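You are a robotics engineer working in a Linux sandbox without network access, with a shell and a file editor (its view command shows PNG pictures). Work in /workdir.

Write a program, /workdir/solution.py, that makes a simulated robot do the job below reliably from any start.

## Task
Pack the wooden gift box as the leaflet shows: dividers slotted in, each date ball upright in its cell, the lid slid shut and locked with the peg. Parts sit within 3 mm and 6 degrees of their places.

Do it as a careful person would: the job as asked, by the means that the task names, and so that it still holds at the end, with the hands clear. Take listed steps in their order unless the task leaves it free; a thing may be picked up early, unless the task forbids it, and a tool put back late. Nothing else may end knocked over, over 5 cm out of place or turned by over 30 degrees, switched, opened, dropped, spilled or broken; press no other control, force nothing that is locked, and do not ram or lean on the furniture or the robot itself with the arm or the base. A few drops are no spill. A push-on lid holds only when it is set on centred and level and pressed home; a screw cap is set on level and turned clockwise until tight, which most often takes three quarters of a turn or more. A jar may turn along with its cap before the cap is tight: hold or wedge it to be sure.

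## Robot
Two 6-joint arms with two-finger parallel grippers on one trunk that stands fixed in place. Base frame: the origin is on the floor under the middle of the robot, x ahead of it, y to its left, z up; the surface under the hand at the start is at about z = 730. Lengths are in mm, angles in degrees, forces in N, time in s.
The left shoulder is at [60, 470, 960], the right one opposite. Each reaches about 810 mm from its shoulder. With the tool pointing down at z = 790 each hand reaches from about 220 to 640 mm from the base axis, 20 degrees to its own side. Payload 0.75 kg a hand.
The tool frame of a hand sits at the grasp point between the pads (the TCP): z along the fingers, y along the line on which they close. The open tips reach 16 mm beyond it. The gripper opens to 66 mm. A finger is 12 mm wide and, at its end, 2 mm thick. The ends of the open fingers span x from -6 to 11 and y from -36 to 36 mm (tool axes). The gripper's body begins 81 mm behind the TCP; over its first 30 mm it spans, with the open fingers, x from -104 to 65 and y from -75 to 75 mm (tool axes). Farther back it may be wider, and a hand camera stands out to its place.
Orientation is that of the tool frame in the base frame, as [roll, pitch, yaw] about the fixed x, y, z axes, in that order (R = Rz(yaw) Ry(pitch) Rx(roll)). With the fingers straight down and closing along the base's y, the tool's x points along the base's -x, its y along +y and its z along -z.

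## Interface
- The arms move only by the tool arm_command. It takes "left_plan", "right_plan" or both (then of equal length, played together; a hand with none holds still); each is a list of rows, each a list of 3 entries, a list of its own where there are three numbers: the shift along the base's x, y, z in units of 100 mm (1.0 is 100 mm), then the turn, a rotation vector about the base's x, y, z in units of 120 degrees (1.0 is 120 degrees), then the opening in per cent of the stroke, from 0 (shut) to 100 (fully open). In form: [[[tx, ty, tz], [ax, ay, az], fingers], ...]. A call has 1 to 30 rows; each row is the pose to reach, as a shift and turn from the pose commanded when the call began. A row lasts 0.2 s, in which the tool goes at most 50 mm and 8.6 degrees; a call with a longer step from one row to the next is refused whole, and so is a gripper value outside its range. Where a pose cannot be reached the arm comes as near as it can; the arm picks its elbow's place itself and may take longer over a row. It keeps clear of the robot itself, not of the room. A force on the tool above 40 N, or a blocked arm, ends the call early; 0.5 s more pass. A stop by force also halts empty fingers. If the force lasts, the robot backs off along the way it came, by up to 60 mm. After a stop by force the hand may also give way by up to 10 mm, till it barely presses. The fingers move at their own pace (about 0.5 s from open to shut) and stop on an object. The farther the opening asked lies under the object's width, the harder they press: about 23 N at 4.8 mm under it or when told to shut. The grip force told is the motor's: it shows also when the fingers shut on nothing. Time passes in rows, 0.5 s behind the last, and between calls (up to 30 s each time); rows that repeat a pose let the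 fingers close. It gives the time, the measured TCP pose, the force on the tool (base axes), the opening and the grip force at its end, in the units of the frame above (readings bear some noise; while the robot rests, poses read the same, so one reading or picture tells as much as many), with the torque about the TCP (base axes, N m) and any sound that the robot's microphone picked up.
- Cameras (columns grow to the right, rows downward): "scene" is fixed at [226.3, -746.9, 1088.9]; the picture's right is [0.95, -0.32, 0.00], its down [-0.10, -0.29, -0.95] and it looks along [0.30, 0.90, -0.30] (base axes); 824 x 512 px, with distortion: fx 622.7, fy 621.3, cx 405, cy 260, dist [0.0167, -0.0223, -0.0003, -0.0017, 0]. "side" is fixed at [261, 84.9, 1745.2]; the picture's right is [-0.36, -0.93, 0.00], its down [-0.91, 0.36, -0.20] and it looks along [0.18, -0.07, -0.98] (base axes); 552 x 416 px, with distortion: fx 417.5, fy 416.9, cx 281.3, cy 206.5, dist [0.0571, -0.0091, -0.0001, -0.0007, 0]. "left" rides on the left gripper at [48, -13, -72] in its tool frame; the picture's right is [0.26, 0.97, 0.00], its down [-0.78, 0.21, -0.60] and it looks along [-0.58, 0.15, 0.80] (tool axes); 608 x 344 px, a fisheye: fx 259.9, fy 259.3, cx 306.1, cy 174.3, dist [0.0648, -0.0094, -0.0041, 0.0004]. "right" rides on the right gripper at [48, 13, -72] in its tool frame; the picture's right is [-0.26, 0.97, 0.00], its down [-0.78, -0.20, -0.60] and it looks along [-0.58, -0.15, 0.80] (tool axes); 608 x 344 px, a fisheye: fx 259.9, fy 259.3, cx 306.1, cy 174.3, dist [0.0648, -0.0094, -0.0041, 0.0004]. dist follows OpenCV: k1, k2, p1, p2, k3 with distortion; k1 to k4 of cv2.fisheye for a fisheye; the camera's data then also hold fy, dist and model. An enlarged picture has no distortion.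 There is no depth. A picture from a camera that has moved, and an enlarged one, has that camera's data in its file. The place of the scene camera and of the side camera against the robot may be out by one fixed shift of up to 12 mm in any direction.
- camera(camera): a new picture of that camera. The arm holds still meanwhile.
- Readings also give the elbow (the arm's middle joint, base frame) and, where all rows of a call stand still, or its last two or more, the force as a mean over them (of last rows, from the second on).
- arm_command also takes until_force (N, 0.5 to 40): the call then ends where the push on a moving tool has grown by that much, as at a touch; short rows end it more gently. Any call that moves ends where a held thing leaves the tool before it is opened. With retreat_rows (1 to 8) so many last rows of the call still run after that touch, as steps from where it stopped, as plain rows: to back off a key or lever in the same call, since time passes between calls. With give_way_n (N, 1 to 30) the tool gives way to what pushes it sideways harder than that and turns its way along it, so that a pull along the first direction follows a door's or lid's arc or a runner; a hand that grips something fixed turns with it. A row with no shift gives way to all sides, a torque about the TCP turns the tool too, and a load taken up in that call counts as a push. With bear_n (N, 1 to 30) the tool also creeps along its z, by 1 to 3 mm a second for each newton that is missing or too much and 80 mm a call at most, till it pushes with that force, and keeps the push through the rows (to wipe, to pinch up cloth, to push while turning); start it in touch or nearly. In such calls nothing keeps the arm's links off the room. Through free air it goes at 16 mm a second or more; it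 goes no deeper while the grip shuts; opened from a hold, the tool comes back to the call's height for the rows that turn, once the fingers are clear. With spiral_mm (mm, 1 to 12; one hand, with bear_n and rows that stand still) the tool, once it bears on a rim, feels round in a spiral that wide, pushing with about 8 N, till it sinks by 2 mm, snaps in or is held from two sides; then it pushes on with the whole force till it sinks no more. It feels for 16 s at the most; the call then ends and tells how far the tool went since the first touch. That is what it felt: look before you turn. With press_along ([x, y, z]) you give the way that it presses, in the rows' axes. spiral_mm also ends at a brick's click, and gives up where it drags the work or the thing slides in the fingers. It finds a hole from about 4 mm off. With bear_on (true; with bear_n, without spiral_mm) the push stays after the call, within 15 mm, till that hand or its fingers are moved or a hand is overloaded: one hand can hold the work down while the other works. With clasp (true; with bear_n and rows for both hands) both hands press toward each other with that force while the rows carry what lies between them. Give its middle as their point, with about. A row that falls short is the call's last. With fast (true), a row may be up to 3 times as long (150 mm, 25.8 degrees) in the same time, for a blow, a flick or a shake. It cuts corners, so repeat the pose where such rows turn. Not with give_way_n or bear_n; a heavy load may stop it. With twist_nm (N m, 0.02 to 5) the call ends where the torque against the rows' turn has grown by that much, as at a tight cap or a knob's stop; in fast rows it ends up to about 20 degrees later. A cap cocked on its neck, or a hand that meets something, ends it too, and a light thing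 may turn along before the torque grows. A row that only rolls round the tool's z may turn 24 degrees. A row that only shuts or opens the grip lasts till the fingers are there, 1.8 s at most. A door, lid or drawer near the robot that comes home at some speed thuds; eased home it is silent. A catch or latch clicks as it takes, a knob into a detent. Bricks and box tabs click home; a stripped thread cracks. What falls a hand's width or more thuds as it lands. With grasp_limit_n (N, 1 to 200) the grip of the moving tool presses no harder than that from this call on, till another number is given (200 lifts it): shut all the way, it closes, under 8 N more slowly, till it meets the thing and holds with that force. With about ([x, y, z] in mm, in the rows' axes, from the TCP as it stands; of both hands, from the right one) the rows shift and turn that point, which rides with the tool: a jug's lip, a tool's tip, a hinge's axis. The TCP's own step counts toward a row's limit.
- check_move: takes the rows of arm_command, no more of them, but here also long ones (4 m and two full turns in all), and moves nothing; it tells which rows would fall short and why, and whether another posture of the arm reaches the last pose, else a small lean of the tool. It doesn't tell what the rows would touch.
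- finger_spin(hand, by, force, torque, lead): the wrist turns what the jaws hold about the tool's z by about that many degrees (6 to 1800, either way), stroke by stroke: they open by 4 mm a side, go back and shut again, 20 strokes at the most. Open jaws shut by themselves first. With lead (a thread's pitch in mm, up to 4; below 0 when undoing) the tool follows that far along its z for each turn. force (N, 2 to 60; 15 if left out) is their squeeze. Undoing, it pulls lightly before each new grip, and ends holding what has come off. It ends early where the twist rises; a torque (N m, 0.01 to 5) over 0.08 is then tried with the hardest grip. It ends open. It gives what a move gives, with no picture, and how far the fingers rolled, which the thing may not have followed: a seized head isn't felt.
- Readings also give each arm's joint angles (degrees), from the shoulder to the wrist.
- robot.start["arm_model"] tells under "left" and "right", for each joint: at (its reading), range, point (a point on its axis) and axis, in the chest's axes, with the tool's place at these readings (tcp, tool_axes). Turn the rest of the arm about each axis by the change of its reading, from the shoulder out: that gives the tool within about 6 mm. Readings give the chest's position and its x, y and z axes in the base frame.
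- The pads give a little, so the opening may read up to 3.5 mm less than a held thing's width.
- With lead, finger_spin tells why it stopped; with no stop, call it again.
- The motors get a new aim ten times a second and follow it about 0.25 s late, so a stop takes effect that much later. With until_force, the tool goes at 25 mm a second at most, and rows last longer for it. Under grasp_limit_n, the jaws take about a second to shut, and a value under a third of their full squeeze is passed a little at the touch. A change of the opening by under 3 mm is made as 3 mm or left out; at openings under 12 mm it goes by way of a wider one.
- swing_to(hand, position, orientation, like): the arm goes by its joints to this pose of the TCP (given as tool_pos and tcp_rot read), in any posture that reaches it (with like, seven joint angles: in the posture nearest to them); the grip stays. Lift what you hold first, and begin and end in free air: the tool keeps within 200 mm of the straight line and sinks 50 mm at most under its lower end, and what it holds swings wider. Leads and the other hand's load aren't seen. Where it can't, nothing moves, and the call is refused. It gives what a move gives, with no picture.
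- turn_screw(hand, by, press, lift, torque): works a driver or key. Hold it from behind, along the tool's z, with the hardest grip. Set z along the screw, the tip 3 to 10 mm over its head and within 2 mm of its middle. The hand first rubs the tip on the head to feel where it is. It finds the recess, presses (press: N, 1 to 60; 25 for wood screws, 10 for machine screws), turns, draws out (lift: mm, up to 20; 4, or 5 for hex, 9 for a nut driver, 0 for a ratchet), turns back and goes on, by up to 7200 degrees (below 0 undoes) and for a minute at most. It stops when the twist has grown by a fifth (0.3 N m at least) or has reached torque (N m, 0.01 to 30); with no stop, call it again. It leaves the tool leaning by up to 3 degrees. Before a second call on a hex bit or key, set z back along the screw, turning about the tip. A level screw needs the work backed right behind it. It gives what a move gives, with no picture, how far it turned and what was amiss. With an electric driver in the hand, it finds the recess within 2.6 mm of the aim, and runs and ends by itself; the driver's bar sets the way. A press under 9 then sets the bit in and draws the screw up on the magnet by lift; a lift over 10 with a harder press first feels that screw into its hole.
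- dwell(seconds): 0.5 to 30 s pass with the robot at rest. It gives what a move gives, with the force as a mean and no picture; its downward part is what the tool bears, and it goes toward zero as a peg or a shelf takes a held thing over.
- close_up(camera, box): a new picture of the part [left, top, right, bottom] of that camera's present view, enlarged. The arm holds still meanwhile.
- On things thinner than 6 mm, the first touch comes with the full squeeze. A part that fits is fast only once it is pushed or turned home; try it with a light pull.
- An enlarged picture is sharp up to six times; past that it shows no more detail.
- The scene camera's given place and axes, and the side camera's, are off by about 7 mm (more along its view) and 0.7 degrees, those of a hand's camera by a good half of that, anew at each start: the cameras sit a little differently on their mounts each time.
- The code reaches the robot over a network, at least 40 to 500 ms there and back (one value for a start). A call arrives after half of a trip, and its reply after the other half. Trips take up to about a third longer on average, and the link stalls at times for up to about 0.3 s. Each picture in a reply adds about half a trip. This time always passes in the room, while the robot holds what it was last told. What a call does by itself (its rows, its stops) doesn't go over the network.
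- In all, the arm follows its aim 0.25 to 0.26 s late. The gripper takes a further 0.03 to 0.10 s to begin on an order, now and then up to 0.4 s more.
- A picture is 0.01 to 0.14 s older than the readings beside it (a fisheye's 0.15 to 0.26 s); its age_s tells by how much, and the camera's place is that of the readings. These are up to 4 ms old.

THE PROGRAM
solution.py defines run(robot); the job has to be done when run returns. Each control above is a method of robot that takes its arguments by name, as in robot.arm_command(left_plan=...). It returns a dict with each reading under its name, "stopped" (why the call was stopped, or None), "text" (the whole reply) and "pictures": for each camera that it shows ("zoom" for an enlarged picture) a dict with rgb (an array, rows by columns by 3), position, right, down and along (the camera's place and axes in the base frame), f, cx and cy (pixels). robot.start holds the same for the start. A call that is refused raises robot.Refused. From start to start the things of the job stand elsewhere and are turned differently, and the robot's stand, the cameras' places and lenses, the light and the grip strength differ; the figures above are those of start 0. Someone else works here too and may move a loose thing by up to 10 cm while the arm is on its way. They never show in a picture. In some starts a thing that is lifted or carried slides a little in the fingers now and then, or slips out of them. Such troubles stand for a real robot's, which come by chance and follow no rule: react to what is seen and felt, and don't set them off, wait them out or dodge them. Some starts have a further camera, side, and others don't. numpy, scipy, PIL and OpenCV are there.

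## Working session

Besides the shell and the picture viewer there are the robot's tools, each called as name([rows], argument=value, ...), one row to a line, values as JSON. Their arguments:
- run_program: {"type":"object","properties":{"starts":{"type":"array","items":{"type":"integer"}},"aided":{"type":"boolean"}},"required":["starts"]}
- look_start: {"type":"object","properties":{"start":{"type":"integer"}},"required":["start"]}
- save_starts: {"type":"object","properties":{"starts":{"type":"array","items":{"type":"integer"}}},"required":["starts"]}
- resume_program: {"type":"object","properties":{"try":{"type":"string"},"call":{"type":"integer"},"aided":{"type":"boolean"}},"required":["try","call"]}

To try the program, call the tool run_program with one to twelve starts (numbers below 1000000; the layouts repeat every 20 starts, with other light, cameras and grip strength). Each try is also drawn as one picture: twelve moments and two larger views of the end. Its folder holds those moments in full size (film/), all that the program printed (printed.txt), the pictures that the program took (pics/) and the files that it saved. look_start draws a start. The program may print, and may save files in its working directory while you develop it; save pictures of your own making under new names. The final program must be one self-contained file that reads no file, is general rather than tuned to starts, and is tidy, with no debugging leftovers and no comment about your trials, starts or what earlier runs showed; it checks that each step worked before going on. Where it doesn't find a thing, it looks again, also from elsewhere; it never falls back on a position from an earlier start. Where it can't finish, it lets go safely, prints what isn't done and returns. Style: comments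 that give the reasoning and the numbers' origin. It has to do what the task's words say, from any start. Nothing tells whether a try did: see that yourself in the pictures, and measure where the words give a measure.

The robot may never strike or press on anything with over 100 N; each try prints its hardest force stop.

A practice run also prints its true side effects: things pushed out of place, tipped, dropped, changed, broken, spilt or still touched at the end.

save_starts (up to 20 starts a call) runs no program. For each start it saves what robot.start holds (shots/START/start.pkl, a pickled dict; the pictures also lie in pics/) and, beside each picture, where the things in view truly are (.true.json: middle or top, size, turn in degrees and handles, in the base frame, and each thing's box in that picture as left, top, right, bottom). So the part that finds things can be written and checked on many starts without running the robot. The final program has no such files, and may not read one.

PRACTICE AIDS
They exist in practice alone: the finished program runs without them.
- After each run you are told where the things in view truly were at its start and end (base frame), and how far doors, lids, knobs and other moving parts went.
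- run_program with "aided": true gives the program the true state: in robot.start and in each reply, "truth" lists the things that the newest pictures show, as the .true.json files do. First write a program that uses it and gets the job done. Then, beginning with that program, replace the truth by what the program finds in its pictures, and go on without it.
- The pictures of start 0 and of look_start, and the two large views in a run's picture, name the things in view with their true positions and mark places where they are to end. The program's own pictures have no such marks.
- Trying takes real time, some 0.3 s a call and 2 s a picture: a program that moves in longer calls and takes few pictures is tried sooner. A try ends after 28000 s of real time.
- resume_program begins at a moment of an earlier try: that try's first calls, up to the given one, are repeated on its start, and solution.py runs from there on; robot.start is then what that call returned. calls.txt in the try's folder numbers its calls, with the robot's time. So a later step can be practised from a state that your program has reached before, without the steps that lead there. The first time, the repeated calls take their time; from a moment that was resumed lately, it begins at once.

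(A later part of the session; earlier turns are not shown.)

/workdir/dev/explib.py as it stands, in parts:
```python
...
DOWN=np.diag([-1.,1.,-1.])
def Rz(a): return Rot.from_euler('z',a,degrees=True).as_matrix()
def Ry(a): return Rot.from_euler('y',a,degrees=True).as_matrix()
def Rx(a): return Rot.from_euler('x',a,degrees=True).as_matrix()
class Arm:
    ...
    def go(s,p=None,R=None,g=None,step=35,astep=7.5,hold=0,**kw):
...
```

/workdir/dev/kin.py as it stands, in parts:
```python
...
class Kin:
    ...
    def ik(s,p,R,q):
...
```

```bash
cd /workdir; head -c 900 runs/003_start0/printed.txt; echo; cat > dev/a1.py <<'EOF'
import sys; sys.path.insert(0,'dev')
from kin import *
import pickle
np.set_printoptions(precision=2,suppress=True,linewidth=200)
log,st=pickle.load(open('runs/003_start0/log.pkl','rb'))
K=Kin(st,'left')
for i,(side,p,R,r) in enumerate(log):
    q=np.array(r['left_joint angles'])[[0,1,3,4,5,6]]
    mp=np.array(r['left_tool_pos']); mR=Rot.from_euler('xyz',r['left_tcp_rot'],degrees=True).as_matrix()
    qm=K.ik(mp,mR,q); qc=K.ik(p,R,q)
    if i==1: q0=qc; print(qm,q)
    if 1<=i<86: print(p-[410,90,860],(mp-[410,90,860]),'qc',qc-q0,'e',qm-qc)
EOF
python3 dev/a1.py | sed 's/  */ /g'; python3 -c "import matplotlib; print(matplotlib.__version__)"
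```

```text
[{'name': 'wooden gift box', 'centre': [487.0, 42.0, 757.0], 'size': [205.0, 182.0, 55.0], 'yaw': -94.0, 'tilt': 0, 'foot_top_z': [730.0, 785.0]}, {'name': 'long divider', 'centre': [408.0, 293.0, 752.0], 'size': [181.0, 3.0, 24.0], 'yaw': -85.0, 'tilt': 0, 'foot_top_z': [740.0, 764.0]}]
left t 3.4 cmd [410.  90. 920.] err [-4.8  1.   0.7] rot [ 1.5 -0.  -0.5] F [-9.4, 11.9, -0.6] open 65.9 0.1 q [48.0, 35.0, 0.0, 64.8, -1.0, 81.2, 137.7] None []
left t 4.6 cmd [410.  90. 860.] err [-2.2 -1.1  4.9] rot [ 0.9 -0.6 -0.4] F [1.3, -0.9, 3.6] open 65.9 0.0 q [48.0, 38.1, 0.0, 70.2, -1.1, 71.9, 137.9] None []
[407.7, 89.2, 863.9] [0.3, -0.7, 3.8]
[407.7, 89.5, 863.2] [-0.2, -0.1, 2.5]
left t 11.4 cmd [411.  90. 860.] err [-3.5  0.   1.6] rot [ 1.2 -0.4 -0.4] F [-7.6, 6.6, 0.2] open 65.9 0.0 q [48.0, 38.4, 0.0, 70.4, -1.1, 71.7, 137.9] None []
left t 12.4 cmd [412.  90. 860.] err [-4.3  0.5  1.
[ 48.02 38.14 70.25 -1.07 71.84 137.9 ] [ 48. 38.1 70.2 -1.1 71.9 137.9]
[0. 0. 0.] [-2.2 -1.1 4.9] qc [0. 0. 0. 0. 0. 0.] e [ 0.67 -0.3 -0.44 -1.11 1. 0.61]
[1. 0. 0.] [-2.5 0. 1.6] qc [-0.08 0.14 -0.25 0. 0.11 -0.08] e [ 0.71 -0.16 -0.02 -1.16 0.8 0.68]
[2. 0. 0.] [-2.3 0.5 1.2] qc [-0.16 0.28 -0.51 0. 0.23 -0.16] e [ 0.74 -0.22 0.16 -1.16 0.82 0.8 ]
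[3. 0. 0.] [-1. 0.8 0.9] qc [-0.24 0.42 -0.77 0. 0.35 -0.24] e [ 0.69 -0.2 0.19 -1.16 0.77 0.85]
[4. 0. 0.] [0.1 0.9 0.5] qc [-0.32 0.56 -1.03 0. 0.46 -0.32] e [ 0.67 -0.18 0.23 -1.16 0.7 0.84]
[5. 0. 0.] [0.7 0.4 1.2] qc [-0.41 0.7 -1.29 0. 0.58 -0.4 ] e [ 0.74 -0.21 0.14 -1.16 0.82 0.9 ]
[6. 0. 0.] [1.9 1.1 1.3] qc [-0.49 0.85 -1.55 0. 0.7 -0.49] e [ 0.67 -0.29 0.29 -1.16 0.76 0.83]
[8. 0. 0.] [4.5 1.1 0.4] qc [-0.65 1.14 -2.08 0. 0.94 -0.65] e [ 0.62 -0.15 0.2 -1.16 0.7 0.87]
[10. 0. 0.] [5.9 1.4 0.9] qc [-0.81 1.43 -2.61 0. 1.18 -0.8 ] e [ 0.65 -0.32 0.42 -1.16 0.65 0.89]
[8. 0. 0.] [6. 1.3 0.9] qc [-0.65 1.14 -2.08 0. 0.94 -0.65] e [ 0.49 -0. -0.17 -1.16 0.92 0.73]
[6. 0. 0.] [ 5.7 1.7 -0.2] qc [-0.49 0.85 -1.55 0. 0.7 -0.49] e [ 0.32 0.26 -0.42 -1.16 0.91 0.57]
[5. 0. 0.] [ 4.8 1. -0.6] qc [-0.41 0.7 -1.29 0. 0.58 -0.4 ] e [ 0.39 0.46 -0.72 -1.23 1.08 0.67]
[4. 0. 0.] [ 4. 1.9 -1.9] qc [-0.32 0.56 -1.03 0. 0.46 -0.32] e [ 0.31 0.55 -0.61 -1.22 1.03 0.58]
[3. 0. 0.] [ 3.4 1.5 -2.2] qc [-0.24 0.42 -0.77 0. 0.35 -0.24] e [ 0.3 0.69 -0.8 -1.22 1.08 0.58]
[2. 0. 0.] [ 1.5 1.6 -4. ] qc [-0.16 0.28 -0.51 0. 0.23 -0.16] e [ 0.36 0.88 -0.79 -1.21 1.16 0.65]
[1. 0. 0.] [ 1.2 1.7 -4.2] qc [-0.08 0.14 -0.25 0. 0.11 -0.08] e [ 0.3 1.08 -1.11 -1.2 1.43 0.58]
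[0. 0. 0.] [-1.2 2.4 -6.5] qc [ 0. 0. -0. -0. 0. 0.] e [ 0.38 1.1 -0.67 -1.26 1.19 0.59]
[-1. 0. 0.] [-2.1 2.9 -7.4] qc [ 0.08 -0.14 0.25 -0. -0.11 0.08] e [ 0.31 1.26 -0.77 -1.18 1.34 0.59]
[-2. 0. 0.] [-3.1 2.4 -7.5] qc [ 0.16 -0.28 0.5 -0. -0.23 0.16] e [ 0.35 1.34 -0.9 -1.18 1.39 0.53]
[-3. 0. 0.] [-4.6 2.2 -8.5] qc [ 0.25 -0.41 0.75 -0. -0.34 0.25] e [ 0.43 1.43 -0.86 -1.24 1.34 0.74]
[-4. 0. 0.] [-5.1 2.2 -9.3] qc [ 0.33 -0.55 1. -0. -0.45 0.33] e [ 0.36 1.5 -0.84 -1.17 1.16 0.65]
[-6. 0. 0.] [ -6.9 2.7 -11.2] qc [ 0.49 -0.82 1.5 -0. -0.67 0.49] e [ 0.33 1.76 -0.9 -1.23 1.19 0.65]
[-8. 0. 0.] [ -9. 2.8 -11.2] qc [ 0.66 -1.09 1.99 -0. -0.89 0.66] e [ 0.33 1.73 -0.84 -1.23 1.16 0.66]
[-10. 0. 0.] [-11.4 3.2 -10.8] qc [ 0.83 -1.36 2.47 -0. -1.11 0.83] e [ 0.33 1.59 -0.65 -1.22 1.12 0.66]
[-8. 0. 0.] [-11.5 3.3 -10.6] qc [ 0.66 -1.09 1.99 -0. -0.89 0.66] e [ 0.5 1.28 -0.13 -1.22 0.91 0.83]
[-6. 0. 0.] [-11. 2.9 -9.3] qc [ 0.49 -0.82 1.5 -0. -0.67 0.49] e [ 0.66 0.93 0.22 -1.23 0.76 0.98]
[-4. 0. 0.] [-9.3 2.3 -7.2] qc [ 0.33 -0.55 1. -0. -0.45 0.33] e [ 0.73 0.72 0.18 -1.24 0.87 0.95]
[-2. 0. 0.] [-6.7 1.4 -4.1] qc [ 0.16 -0.28 0.5 -0. -0.23 0.16] e [ 0.72 0.44 0.04 -1.19 0.92 0.92]
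[0. 0. 0.] [-3.5 1.5 -1. ] qc [ 0. 0. -0. -0. 0. 0.] e [ 0.62 0.16 -0.08 -1.21 1.04 0.81]
[0. 1. 0.] [-3.2 1.5 -0.9] qc [-0.08 -0.15 0.27 0. -0.12 -0.08] e [ 0.7 0.3 -0.35 -1.29 1.1 1.01]
[0. 2. 0.] [-3. 1.6 -0.8] qc [-0.15 -0.3 0.55 0. -0.25 -0.15] e [ 0.75 0.45 -0.65 -1.29 1.25 0.96]
[0. 3. 0.] [-1.9 2.7 -1.1] qc [-0.23 -0.45 0.82 0. -0.37 -0.23] e [ 0.66 0.61 -0.87 -1.29 1.31 0.87]
[0. 4. 0.] [-1.8 3.6 -2.3] qc [-0.3 -0.6 1.09 0. -0.49 -0.3 ] e [ 0.63 0.77 -0.92 -1.22 1.26 0.82]
[0. 5. 0.] [-1.8 4.8 -3.5] qc [-0.38 -0.75 1.36 0. -0.61 -0.38] e [ 0.61 0.92 -0.95 -1.21 1.29 0.81]
[0. 6. 0.] [-2.2 5.5 -4.4] qc [-0.45 -0.89 1.63 0. -0.73 -0.46] e [ 0.67 1.08 -1.05 -1.21 1.37 0.87]
[0. 8. 0.] [-3.3 7.9 -7.6] qc [-0.61 -1.19 2.16 0. -0.97 -0.61] e [ 0.72 1.3 -0.8 -1.2 1.17 0.94]
[ 0. 10. 0.] [-3.1 10.5 -9.5] qc [-0.76 -1.48 2.68 0. -1.2 -0.76] e [ 0.66 1.58 -0.91 -1.2 1.28 0.88]
[0. 8. 0.] [-3.1 10.5 -9.4] qc [-0.61 -1.19 2.16 0. -0.97 -0.61] e [ 0.54 1.23 -0.3 -1.28 0.96 0.78]
[0. 6. 0.] [-3.1 10.5 -9.2] qc [-0.45 -0.89 1.63 0. -0.73 -0.46] e [ 0.38 0.93 0.22 -1.28 0.75 0.63]
[0. 5. 0.] [-2.5 9.6 -7.3] qc [-0.38 -0.75 1.36 0. -0.61 -0.38] e [ 0.33 0.75 0.14 -1.28 0.85 0.66]
[0. 4. 0.] [-2.6 7.6 -5.5] qc [-0.3 -0.6 1.09 0. -0.49 -0.3 ] e [ 0.39 0.6 0.05 -1.21 0.89 0.59]
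[0. 3. 0.] [-2.4 6.9 -4.6] qc [-0.23 -0.45 0.82 0. -0.37 -0.23] e [ 0.38 0.46 0.11 -1.28 0.89 0.6 ]
[0. 2. 0.] [-1.6 5.5 -2.5] qc [-0.15 -0.3 0.55 0. -0.25 -0.15] e [ 0.31 0.33 -0.07 -1.21 1. 0.61]
[0. 1. 0.] [-2. 4.2 -1.6] qc [-0.08 -0.15 0.27 0. -0.12 -0.08] e [ 0.37 0.15 0.06 -1.22 0.9 0.57]
[0. 0. 0.] [-1.8 2.8 -0.4] qc [ 0. 0. -0. -0. 0. 0.] e [ 0.39 0.05 -0. -1.22 0.93 0.68]
[ 0. -1. 0.] [-1.5 2.2 0.7] qc [ 0.08 0.15 -0.28 -0. 0.12 0.08] e [ 0.33 -0.15 0.14 -1.23 0.85 0.62]
[ 0. -2. 0.] [-0.9 1.5 0.2] qc [ 0.15 0.3 -0.55 -0. 0.25 0.15] e [ 0.29 -0.02 0.01 -1.3 0.92 0.59]
[ 0. -3. 0.] [-2.1 0.2 -0.2] qc [ 0.22 0.46 -0.83 -0. 0.38 0.22] e [ 0.41 -0.11 0.26 -1.29 0.77 0.61]
[ 0. -4. 0.] [-1.3 -1.1 0.4] qc [ 0.3 0.61 -1.11 -0. 0.5 0.3 ] e [ 0.36 0.01 -0.08 -1.29 0.99 0.66]
[ 0. -6. 0.] [-1.4 -3.1 0.8] qc [ 0.45 0.92 -1.68 -0. 0.76 0.45] e [ 0.35 -0.09 0.01 -1.22 0.92 0.62]
[ 0. -8. 0.] [-1.4 -4.9 0. ] qc [ 0.59 1.23 -2.25 -0. 1.02 0.6 ] e [ 0.36 -0.01 0.03 -1.28 0.9 0.64]
[ 0. -10. 0.] [-1.1 -6.9 0.7] qc [ 0.74 1.55 -2.83 -0. 1.28 0.74] e [ 0.33 -0.01 -0.11 -1.28 1.04 0.61]
[ 0. -8. 0.] [-1. -7. 0.8] qc [ 0.59 1.23 -2.25 -0. 1.02 0.6 ] e [ 0.45 0.27 -0.65 -1.21 1.22 0.71]
[ 0. -6. 0.] [-1.8 -6.3 -0.7] qc [ 0.45 0.92 -1.68 -0. 0.76 0.45] e [ 0.61 0.57 -0.89 -1.2 1.31 0.87]
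[ 0. -4. 0.] [-2.6 -4.7 -3.5] qc [ 0.3 0.61 -1.11 -0. 0.5 0.3 ] e [ 0.7 0.92 -0.96 -1.19 1.31 0.97]
[ 0. -2. 0.] [-2.7 -1.7 -6.1] qc [ 0.15 0.3 -0.55 -0. 0.25 0.15] e [ 0.66 1.19 -0.93 -1.25 1.36 0.95]
[0. 0. 0.] [-3. 0.7 -8.8] qc [-0. -0. 0. 0. -0. -0.] e [ 0.65 1.49 -0.91 -1.24 1.33 0.86]
[0. 0. 1.] [-3.2 0.9 -9. ] qc [ 0. -0.07 -0.07 -0. 0.14 0. ] e [ 0.65 1.51 -0.72 -1.24 1.11 0.86]
[0. 0. 2.] [-3.3 1.1 -8.8] qc [ 0. -0.14 -0.15 -0. 0.29 0. ] e [ 0.65 1.52 -0.58 -1.24 0.95 0.86]
[0. 0. 3.] [-3.3 1.1 -8.5] qc [ 0. -0.21 -0.22 -0. 0.43 0. ] e [ 0.65 1.57 -0.52 -1.24 0.85 0.86]
[0. 0. 4.] [-3.5 1.6 -8.3] qc [ 0. -0.28 -0.3 -0. 0.58 0. ] e [ 0.62 1.63 -0.45 -1.23 0.87 0.83]
[0. 0. 5.] [-3.6 1.8 -7.8] qc [ 0. -0.35 -0.37 -0. 0.72 0. ] e [ 0.62 1.61 -0.33 -1.23 0.76 0.82]
[0. 0. 6.] [-4.2 2. -7.3] qc [ 0. -0.42 -0.45 -0. 0.87 0. ] e [ 0.67 1.69 -0.36 -1.29 0.93 0.9 ]
[0. 0. 8.] [-4.5 2.9 -6.6] qc [ 0. -0.56 -0.6 -0. 1.16 0. ] e [ 0.63 1.7 -0.11 -1.29 0.81 0.85]
[ 0. 0. 10.] [-4.6 3. -5. ] qc [ 0. -0.69 -0.76 -0. 1.45 0. ] e [ 0.6 1.73 -0.09 -1.21 0.82 0.8 ]
[0. 0. 8.] [-4.7 3.1 -4.1] qc [ 0. -0.56 -0.6 -0. 1.16 0. ] e [ 0.63 1.56 -0.36 -1.28 1.34 0.84]
[0. 0. 6.] [-4. 2.3 -4.2] qc [ 0. -0.42 -0.45 -0. 0.87 0. ] e [ 0.61 1.39 -0.44 -1.22 1.23 0.8 ]
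[0. 0. 5.] [-3.9 2.2 -4. ] qc [ 0. -0.35 -0.37 -0. 0.72 0. ] e [ 0.64 1.29 -0.5 -1.3 1.33 0.85]
[0. 0. 4.] [-3.2 1.7 -3.6] qc [ 0. -0.28 -0.3 -0. 0.58 0. ] e [ 0.59 1.21 -0.64 -1.24 1.33 0.79]
[0. 0. 3.] [-2.9 1.4 -3.4] qc [ 0. -0.21 -0.22 -0. 0.43 0. ] e [ 0.59 1.11 -0.7 -1.25 1.35 0.79]
[0. 0. 2.] [-2.7 1.1 -3.5] qc [ 0. -0.14 -0.15 -0. 0.29 0. ] e [ 0.6 1.01 -0.72 -1.26 1.32 0.8 ]
[0. 0. 1.] [-2.5 0.9 -3.9] qc [ 0. -0.07 -0.07 -0. 0.14 0. ] e [ 0.6 0.93 -0.68 -1.26 1.23 0.81]
[0. 0. 0.] [-2.3 0.7 -3.9] qc [ 0. 0. -0. -0. 0. 0.] e [ 0.61 0.81 -0.68 -1.27 1.2 0.81]
[ 0. 0. -1.] [-2.4 0.9 -5. ] qc [-0. 0.07 0.07 0. -0.14 -0. ] e [ 0.6 0.78 -0.59 -1.27 1.15 0.81]
[ 0. 0. -2.] [-2.3 0.8 -5.2] qc [-0. 0.14 0.14 0. -0.29 -0. ] e [ 0.6 0.75 -0.7 -1.27 1.29 0.81]
[ 0. 0. -3.] [-2. 0.6 -5.2] qc [-0. 0.22 0.21 0. -0.43 -0. ] e [ 0.59 0.65 -0.72 -1.28 1.27 0.81]
[ 0. 0. -4.] [-2. 0.4 -5.2] qc [-0. 0.29 0.28 0. -0.57 -0. ] e [ 0.58 0.55 -0.75 -1.21 1.32 0.77]
[ 0. 0. -6.] [-1.6 0. -5.6] qc [-0. 0.44 0.42 0. -0.86 -0. ] e [ 0.61 0.4 -0.8 -1.3 1.31 0.83]
[ 0. 0. -8.] [-1.4 0.1 -7.2] qc [-0. 0.58 0.55 0. -1.14 -0. ] e [ 0.56 0.33 -0.75 -1.23 1.26 0.76]
[ 0. 0. -10.] [-1.1 -0.2 -7.4] qc [-0. 0.74 0.68 0. -1.42 -0. ] e [ 0.59 0.13 -0.75 -1.32 1.25 0.82]
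[ 0. 0. -8.] [-1.1 -0.2 -7.6] qc [-0. 0.58 0.55 0. -1.14 -0. ] e [ 0.56 0.34 -0.7 -1.24 1.05 0.77]
[ 0. 0. -6.] [-1.6 0.3 -7.7] qc [-0. 0.44 0.42 0. -0.86 -0. ] e [ 0.56 0.45 -0.48 -1.23 0.86 0.77]
[ 0. 0. -4.] [-2.5 1.1 -7.7] qc [-0. 0.29 0.28 0. -0.57 -0. ] e [ 0.59 0.61 -0.35 -1.29 0.94 0.82]
[ 0. 0. -2.] [-3. 1.8 -7.5] qc [-0. 0.14 0.14 0. -0.29 -0. ] e [ 0.58 0.77 -0.27 -1.27 0.98 0.8 ]
[0. 0. 0.] [-3.9 2.5 -7.2] qc [ 0. -0. 0. -0. -0. 0.] e [ 0.6 0.76 0.09 -1.26 0.77 0.82]Traceback (most recent call last):
  File "<string>", line 1, in <module>
    import matplotlib; print(matplotlib.__version__)
    ^^^^^^^^^^^^^^^^^
ModuleNotFoundError: No module named 'matplotlib'
```

```bash
cd /workdir; cat dev/explib.py > solution.py; cat >> solution.py <<'EOF'
def run(robot):
    L=Arm(robot,'left'); Rr=Arm(robot,'right')
    pics={}
    def shot(name,side,box=None):
        r=robot.camera(camera=side) if box is None else robot.close_up(camera=side,box=box)
        p=list(r['pictures'].values())[0]
        pics[name]=dict(p,**{'rep':{k:v for k,v in r.items() if k not in('pictures','text')}})
    print(robot.check_move(left_plan=[[[0,0,0],[0,0,0],100],[[5,0,0],[0,0,0],100]])['text'])
    def look(A,name,p,R,boxes=([130,0,474,344],)):
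        A.go(p,R); robot.dwell(seconds=1)
        shot(name+'_f',A.side)
        for i,b in enumerate(boxes): shot(name+'_z%d'%i,A.side,b)
    Z=([130,0,474,344],[200,0,400,200])
    Rr.go([400,-250,1000],DOWN)
    look(L,'trayA',[340,330,900],Ry(15)@DOWN,Z)
    look(L,'trayB',[330,330,850],Ry(-25)@DOWN,Z)
    look(L,'trayC',[400,350,870],Rz(-90)@DOWN,Z)
    look(L,'lidA',[520,340,870],Ry(10)@DOWN,Z)
    look(L,'lidB',[550,380,860],Rz(-90)@DOWN,Z)
    look(L,'lidC',[550,330,860],Rz(90)@DOWN,Z)
    look(L,'boxA',[450,100,900],DOWN,Z)
    look(L,'boxB',[470,150,850],Rz(-90)@DOWN,Z)
    look(L,'boxC',[440,90,850],Rz(90)@DOWN,Z)
    look(L,'boxD',[470,150,830],DOWN,Z)
    look(L,'boxE',[400,160,830],DOWN,Z)
    look(L,'boxF',[470,220,830],Rx(-25)@Rz(-90)@DOWN,Z)
    L.go([350,300,1000],DOWN)
    look(Rr,'boxG',[450,-60,870],Rx(15)@Rz(90)@DOWN,Z)
    look(Rr,'ballA',[440,-215,850],DOWN,Z)
    look(Rr,'pegA',[365,-302,820],DOWN,Z)
    Rr.go([350,-300,1050],DOWN)
    shot('scene_f','scene')
    shot('scene_box','scene',[310,240,470,360])
    shot('scene_tray','scene',[295,220,430,300])
    shot('scene_lid','scene',[380,220,510,300])
    shot('scene_peg','scene',[250,420,390,505])
    pickle.dump(pics,open('pics.pkl','wb'))
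EOF
```

```text
(no output)
```

run_program(starts=[9])

```text
start 9: the program ran to its end; ended at 92 s after 84 calls; force stops 0; side effects: none; picture: runs/004_start9/film.png
truly, at the start (base frame, mm): wooden gift box middle [474.0, 68.0, 757.0], turned -94.0 degrees; long divider middle [401.0, 326.0, 752.0], turned -93.0 degrees; short divider middle [338.0, 329.0, 752.0], turned -93.0 degrees; long divider middle [433.0, 324.0, 752.0], turned -93.0 degrees; short divider middle [369.0, 327.0, 752.0], turned -93.0 degrees; coconut date ball middle [438.0, -146.0, 756.0], turned -88.0 degrees; coconut date ball middle [440.0, -216.0, 756.0], turned -88.0 degrees; coconut date ball middle [442.0, -286.0, 756.0], turned -88.0 degrees; pistachio date ball middle [513.0, -144.0, 756.0], turned -88.0 degrees; pistachio date ball middle [515.0, -214.0, 756.0], turned -88.0 degrees; pistachio date ball middle [517.0, -284.0, 756.0], turned -88.0 degrees; cocoa date ball middle [588.0, -142.0, 756.0], turned -88.0 degrees; cocoa date ball middle [590.0, -212.0, 756.0], turned -88.0 degrees; cocoa date ball middle [592.0, -282.0, 756.0], turned -88.0 degrees; sliding window lid middle [552.0, 319.0, 757.0], turned -93.0 degrees; brass peg middle [377.0, -302.0, 760.0], turned -88.0 degrees
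truly, at the end (base frame, mm): wooden gift box middle [474.0, 68.0, 757.0], turned -94.0 degrees; long divider middle [401.0, 326.0, 752.0], turned -93.0 degrees; short divider middle [338.0, 329.0, 752.0], turned -93.0 degrees; long divider middle [433.0, 324.0, 752.0], turned -93.0 degrees; short divider middle [369.0, 327.0, 752.0], turned -93.0 degrees; coconut date ball middle [438.0, -146.0, 756.0], turned -88.0 degrees; coconut date ball middle [440.0, -216.0, 756.0], turned -88.0 degrees; coconut date ball middle [442.0, -286.0, 756.0], turned -88.0 degrees; pistachio date ball middle [513.0, -144.0, 756.0], turned -88.0 degrees; pistachio date ball middle [515.0, -214.0, 756.0], turned -88.0 degrees; pistachio date ball middle [517.0, -284.0, 756.0], turned -88.0 degrees; cocoa date ball middle [588.0, -142.0, 756.0], turned -88.0 degrees; cocoa date ball middle [590.0, -212.0, 756.0], turned -88.0 degrees; cocoa date ball middle [592.0, -282.0, 756.0], turned -88.0 degrees; sliding window lid middle [552.0, 319.0, 757.0], turned -93.0 degrees; brass peg middle [377.0, -302.0, 760.0], turned -88.0 degrees
] open 66.0 0.0 q [36.3, -4.5, 0.0, 144.0, -35.1, 24.5, 66.8] None []
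left t 14.2 cmd [400. 350. 870.] err [-5.1  1.7  3.7] rot [-0.5  1.7  0.4] F [-9.1, 4.2, -0.6] open 66.0 0.0 q [18.9, 10.6, 0.0, 114.1, 1.2, 56.8, -71.4] None []
left t 19.9 cmd [520. 340. 870.] err [-4.6  1.5  1.9] rot [-0.8  0.3 -0.4] F [-14.6, 2.5, 0.5] open 66.0 0.1 q [14.4, 35.9, 0.0, 73.5, 3.3, 80.5, 13.0] None []
left t 25.7 cmd [550. 380. 860.] err [-3.9  0.7 -4.8] rot [-0.1  2.6  0.3] F [8.3, -2.0, -1.5] open 66.0 0.1 q [10.2, 36.1, 0.0, 75.9, 0.5, 70.5, -79.8] None []
left t 33.6 cmd [550. 330. 860.] err [-4.6  2.5  1.1] rot [ 0.9 -0.  -0.3] F [-15.0, 3.0, 0.3] open 66.0 0.0 q [16.1, 36.1, 0.0, 74.7, -0.9, 69.5, 106.1] None []
left t 39.2 cmd [450. 100. 900.] err [-3.9  1.7  0. ] rot [-0.1  0.2 -0.1] F [-4.5, 3.9, 1.3] open 66.0 0.1 q [43.5, 40.0, 0.0, 59.9, 0.3, 80.2, 43.3] None []
left t 44.8 cmd [470. 150. 850.] err [-2.6  1.2  3.1] rot [-0.   1.8  0.4] F [3.7, -4.0, 2.0] open 66.0 0.0 q [37.6, 40.1, 0.0, 69.0, 1.1, 72.4, -52.4] None []
left t 52.6 cmd [440.  90. 850.] err [-3.1  4.   0.9] rot [ 1.4 -0.3 -0.3] F [-8.5, 8.2, 1.3] open 66.0 0.1 q [45.4, 43.0, 0.0, 64.1, -1.2, 73.7, 135.3] None []
left t 58.1 cmd [470. 150. 830.] err [ -6.1   3.1 -10.1] rot [0.4 1.2 0.3] F [14.6, -11.5, -4.8] open 66.0 0.1 q [37.9, 41.8, 0.0, 72.6, 0.5, 66.7, 38.0] None []
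left t 61.8 cmd [400. 160. 830.] err [-3.4  3.1 -6.4] rot [ 0.1  0.8 -0.2] F [10.6, -9.6, -4.8] open 66.0 0.1 q [42.2, 31.1, 0.0, 91.7, 0.5, 57.9, 41.6] None []
left t 67.4 cmd [470. 220. 830.] err [-4.6  3.   2.6] rot [-0.   1.7 -0.4] F [-10.7, 3.1, 2.0] open 66.0 0.1 q [21.6, 29.7, 0.0, 96.6, 31.6, 50.3, -88.3] None []
left t 73.1 cmd [ 350.  300. 1000.] err [-1.9  1.7 -3.6] rot [-0.4  0.9  0. ] F [1.6, -0.5, -6.2] open 66.0 0.0 q [29.8, -3.1, 0.0, 105.9, 0.8, 77.8, 29.6] None []
right t 76.5 cmd [450. -60. 870.] err [-2.8 -3.8 -2.1] rot [-0.1  1.4 -0.3] F [-12.7, -12.1, -0.9] open 66.0 0.2 q [42.2, 40.9, 0.0, 65.9, 13.2, 64.7, -52.2] None []
right t 82.1 cmd [ 440. -215.  850.] err [-2.6 -1.6 -9. ] rot [-0.3  0.8  0.2] F [7.4, 4.5, -5.1] open 66.0 0.0 q [33.8, 29.3, 0.0, 91.1, 0.2, 60.5, 33.5] None []
right t 86.0 cmd [ 365. -302.  820.] err [-2.8 -0.9 -2.3] rot [-0.3  0.8 -0.1] F [9.7, 6.2, -4.2] open 66.0 0.2 q [28.9, 15.8, 0.0, 120.0, 0.2, 45.1, 28.8] None []
right t 90.5 cmd [ 350. -300. 1050.] err [-0.3  0.1 -6.2] rot [-0.2  1.   0.1] F [0.5, 0.1, -6.7] open 66.0 0.1 q [30.2, -3.7, 0.0, 97.5, 0.3, 87.2, 30.1] None []
```

```bash
cd /workdir; head -5 runs/004_start9/printed.txt | cut -c1-600; cat > dev/mont.py <<'EOF'
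import sys,pickle,cv2,numpy as np
def mont(ims,cols,path,gain=1.0):
    h=max(i.shape[0] for i in ims); w=max(i.shape[1] for i in ims)
    rows=(len(ims)+cols-1)//cols
    out=np.zeros((rows*h,cols*w,3),np.uint8)
    for k,i in enumerate(ims):
        out[k//cols*h:k//cols*h+i.shape[0],k%cols*w:k%cols*w+i.shape[1]]=np.clip(i*gain,0,255)
    cv2.imwrite(path,out[:,:,::-1])
if __name__=='__main__':
    P=pickle.load(open(sys.argv[1],'rb')); cols=int(sys.argv[2])
    mont([P[n]['rgb'] for n in sys.argv[3:]],cols,'pics/m.png',1.3)
EOF
python3 -c "
import pickle
P=pickle.load(open('runs/004_start9/pics.pkl','rb'))
for n in ['boxA_z0','boxA_z1','scene_box']: print(n,{k:v for k,v in P[n].items() if k in('f','cx','cy','fy')},P[n]['rgb'].shape)
"; python3 dev/mont.py runs/004_start9/pics.pkl 3 boxA_z0 boxB_z0 boxC_z0 boxD_z1 boxE_z1 boxF_z1
```

```text
left hand would fall short: row 2 (row 2: joint 5 at its end (1 is at the shoulder); short by 407.0 mm and 0.0 degrees; no clear posture reaches the last pose from here)
right t 1.4 cmd [ 400. -250. 1000.] err [-0.7 -1.2  5.2] rot [-0.  -0.3 -0.1] F [1.6, 0.9, 5.0] open 66.0 0.0 q [32.9, 9.1, 0.0, 88.9, -0.1, 81.8, 32.9] None []
left t 4.0 cmd [340. 330. 900.] err [-0.8  0.4  8.8] rot [-1.  -0.3  0.5] F [0.5, -0.7, 3.6] open 66.0 0.1 q [22.4, 7.1, 0.0, 112.6, 6.8, 73.7, 20.0] None []
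left t 8.3 cmd [330. 330. 850.] err [-2.4  2.5  3.4] rot [-0.4  0.8  0.2] F [7.6, -5.6, -3.6] open 66.0 0.0 q [36.3, -4.5, 0.0, 144.0, -35.1, 24.5, 66.8] None []
left t 14.2 cmd [400. 350. 870.] err [-5.1  1.7  3.7] rot [-0.5  1.7  0.4] F [-9.1, 4.2, -0.6] open 66.0 0.0 q [18.9, 10.6, 0.0, 114.1, 1.2, 56.8, -71.4] None []
boxA_z0 {'f': 339.4, 'cx': 313.7, 'cy': 309.4} (608, 608, 3)
boxA_z1 {'f': 656.5, 'cx': 324.4, 'cy': 536.8} (608, 608, 3)
scene_box {'f': 2689.8, 'cx': 475.3, 'cy': 85.1} (511, 824, 3)
```

View /workdir/pics/m.png

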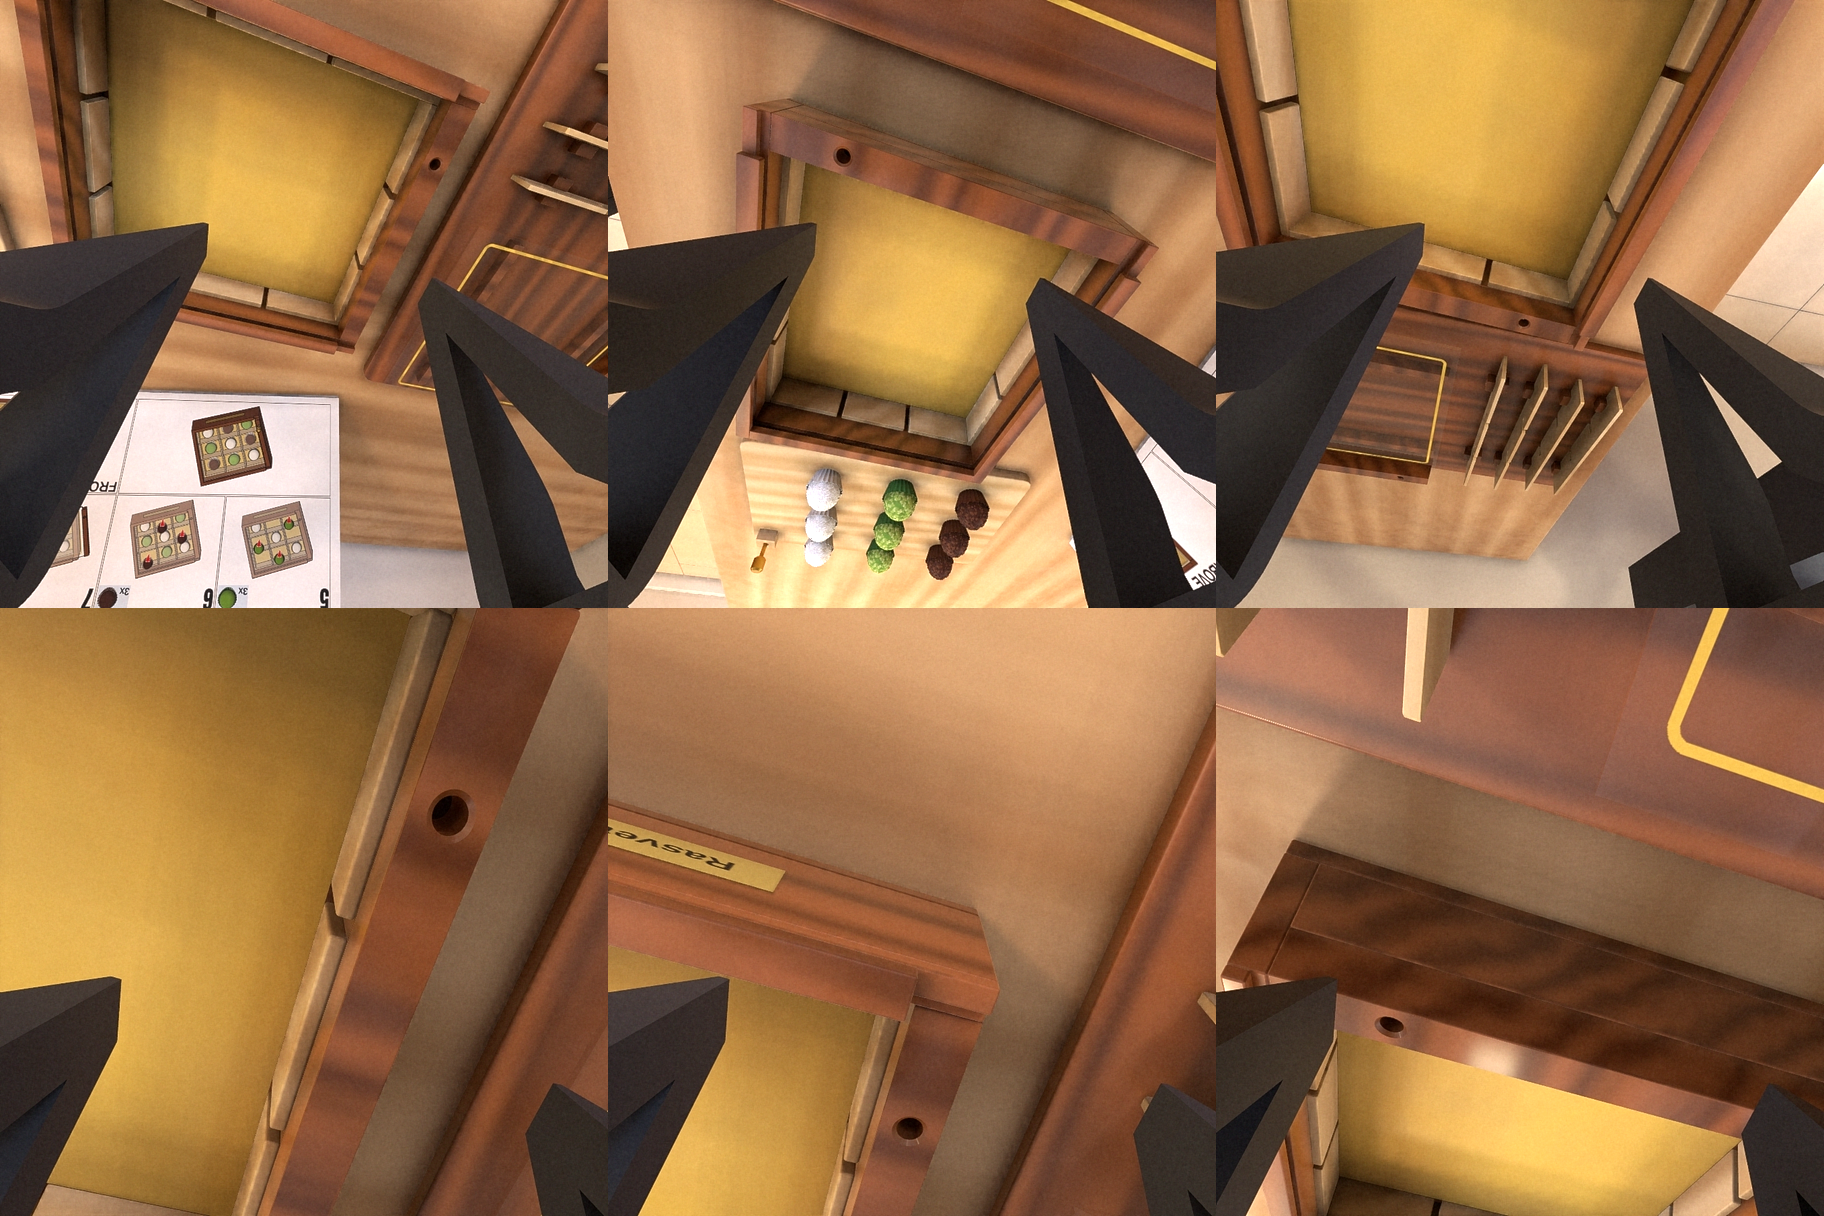

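```bash
cd /workdir; python3 dev/mont.py runs/004_start9/pics.pkl 3 trayA_z0 trayB_z0 lidA_z0 lidB_z0 ballA_z0 pegA_z0; cp pics/m.png pics/m1.png;  python3 dev/mont.py runs/004_start9/pics.pkl 2 scene_box scene_tray scene_lid scene_peg
```

```text
(no output)
```

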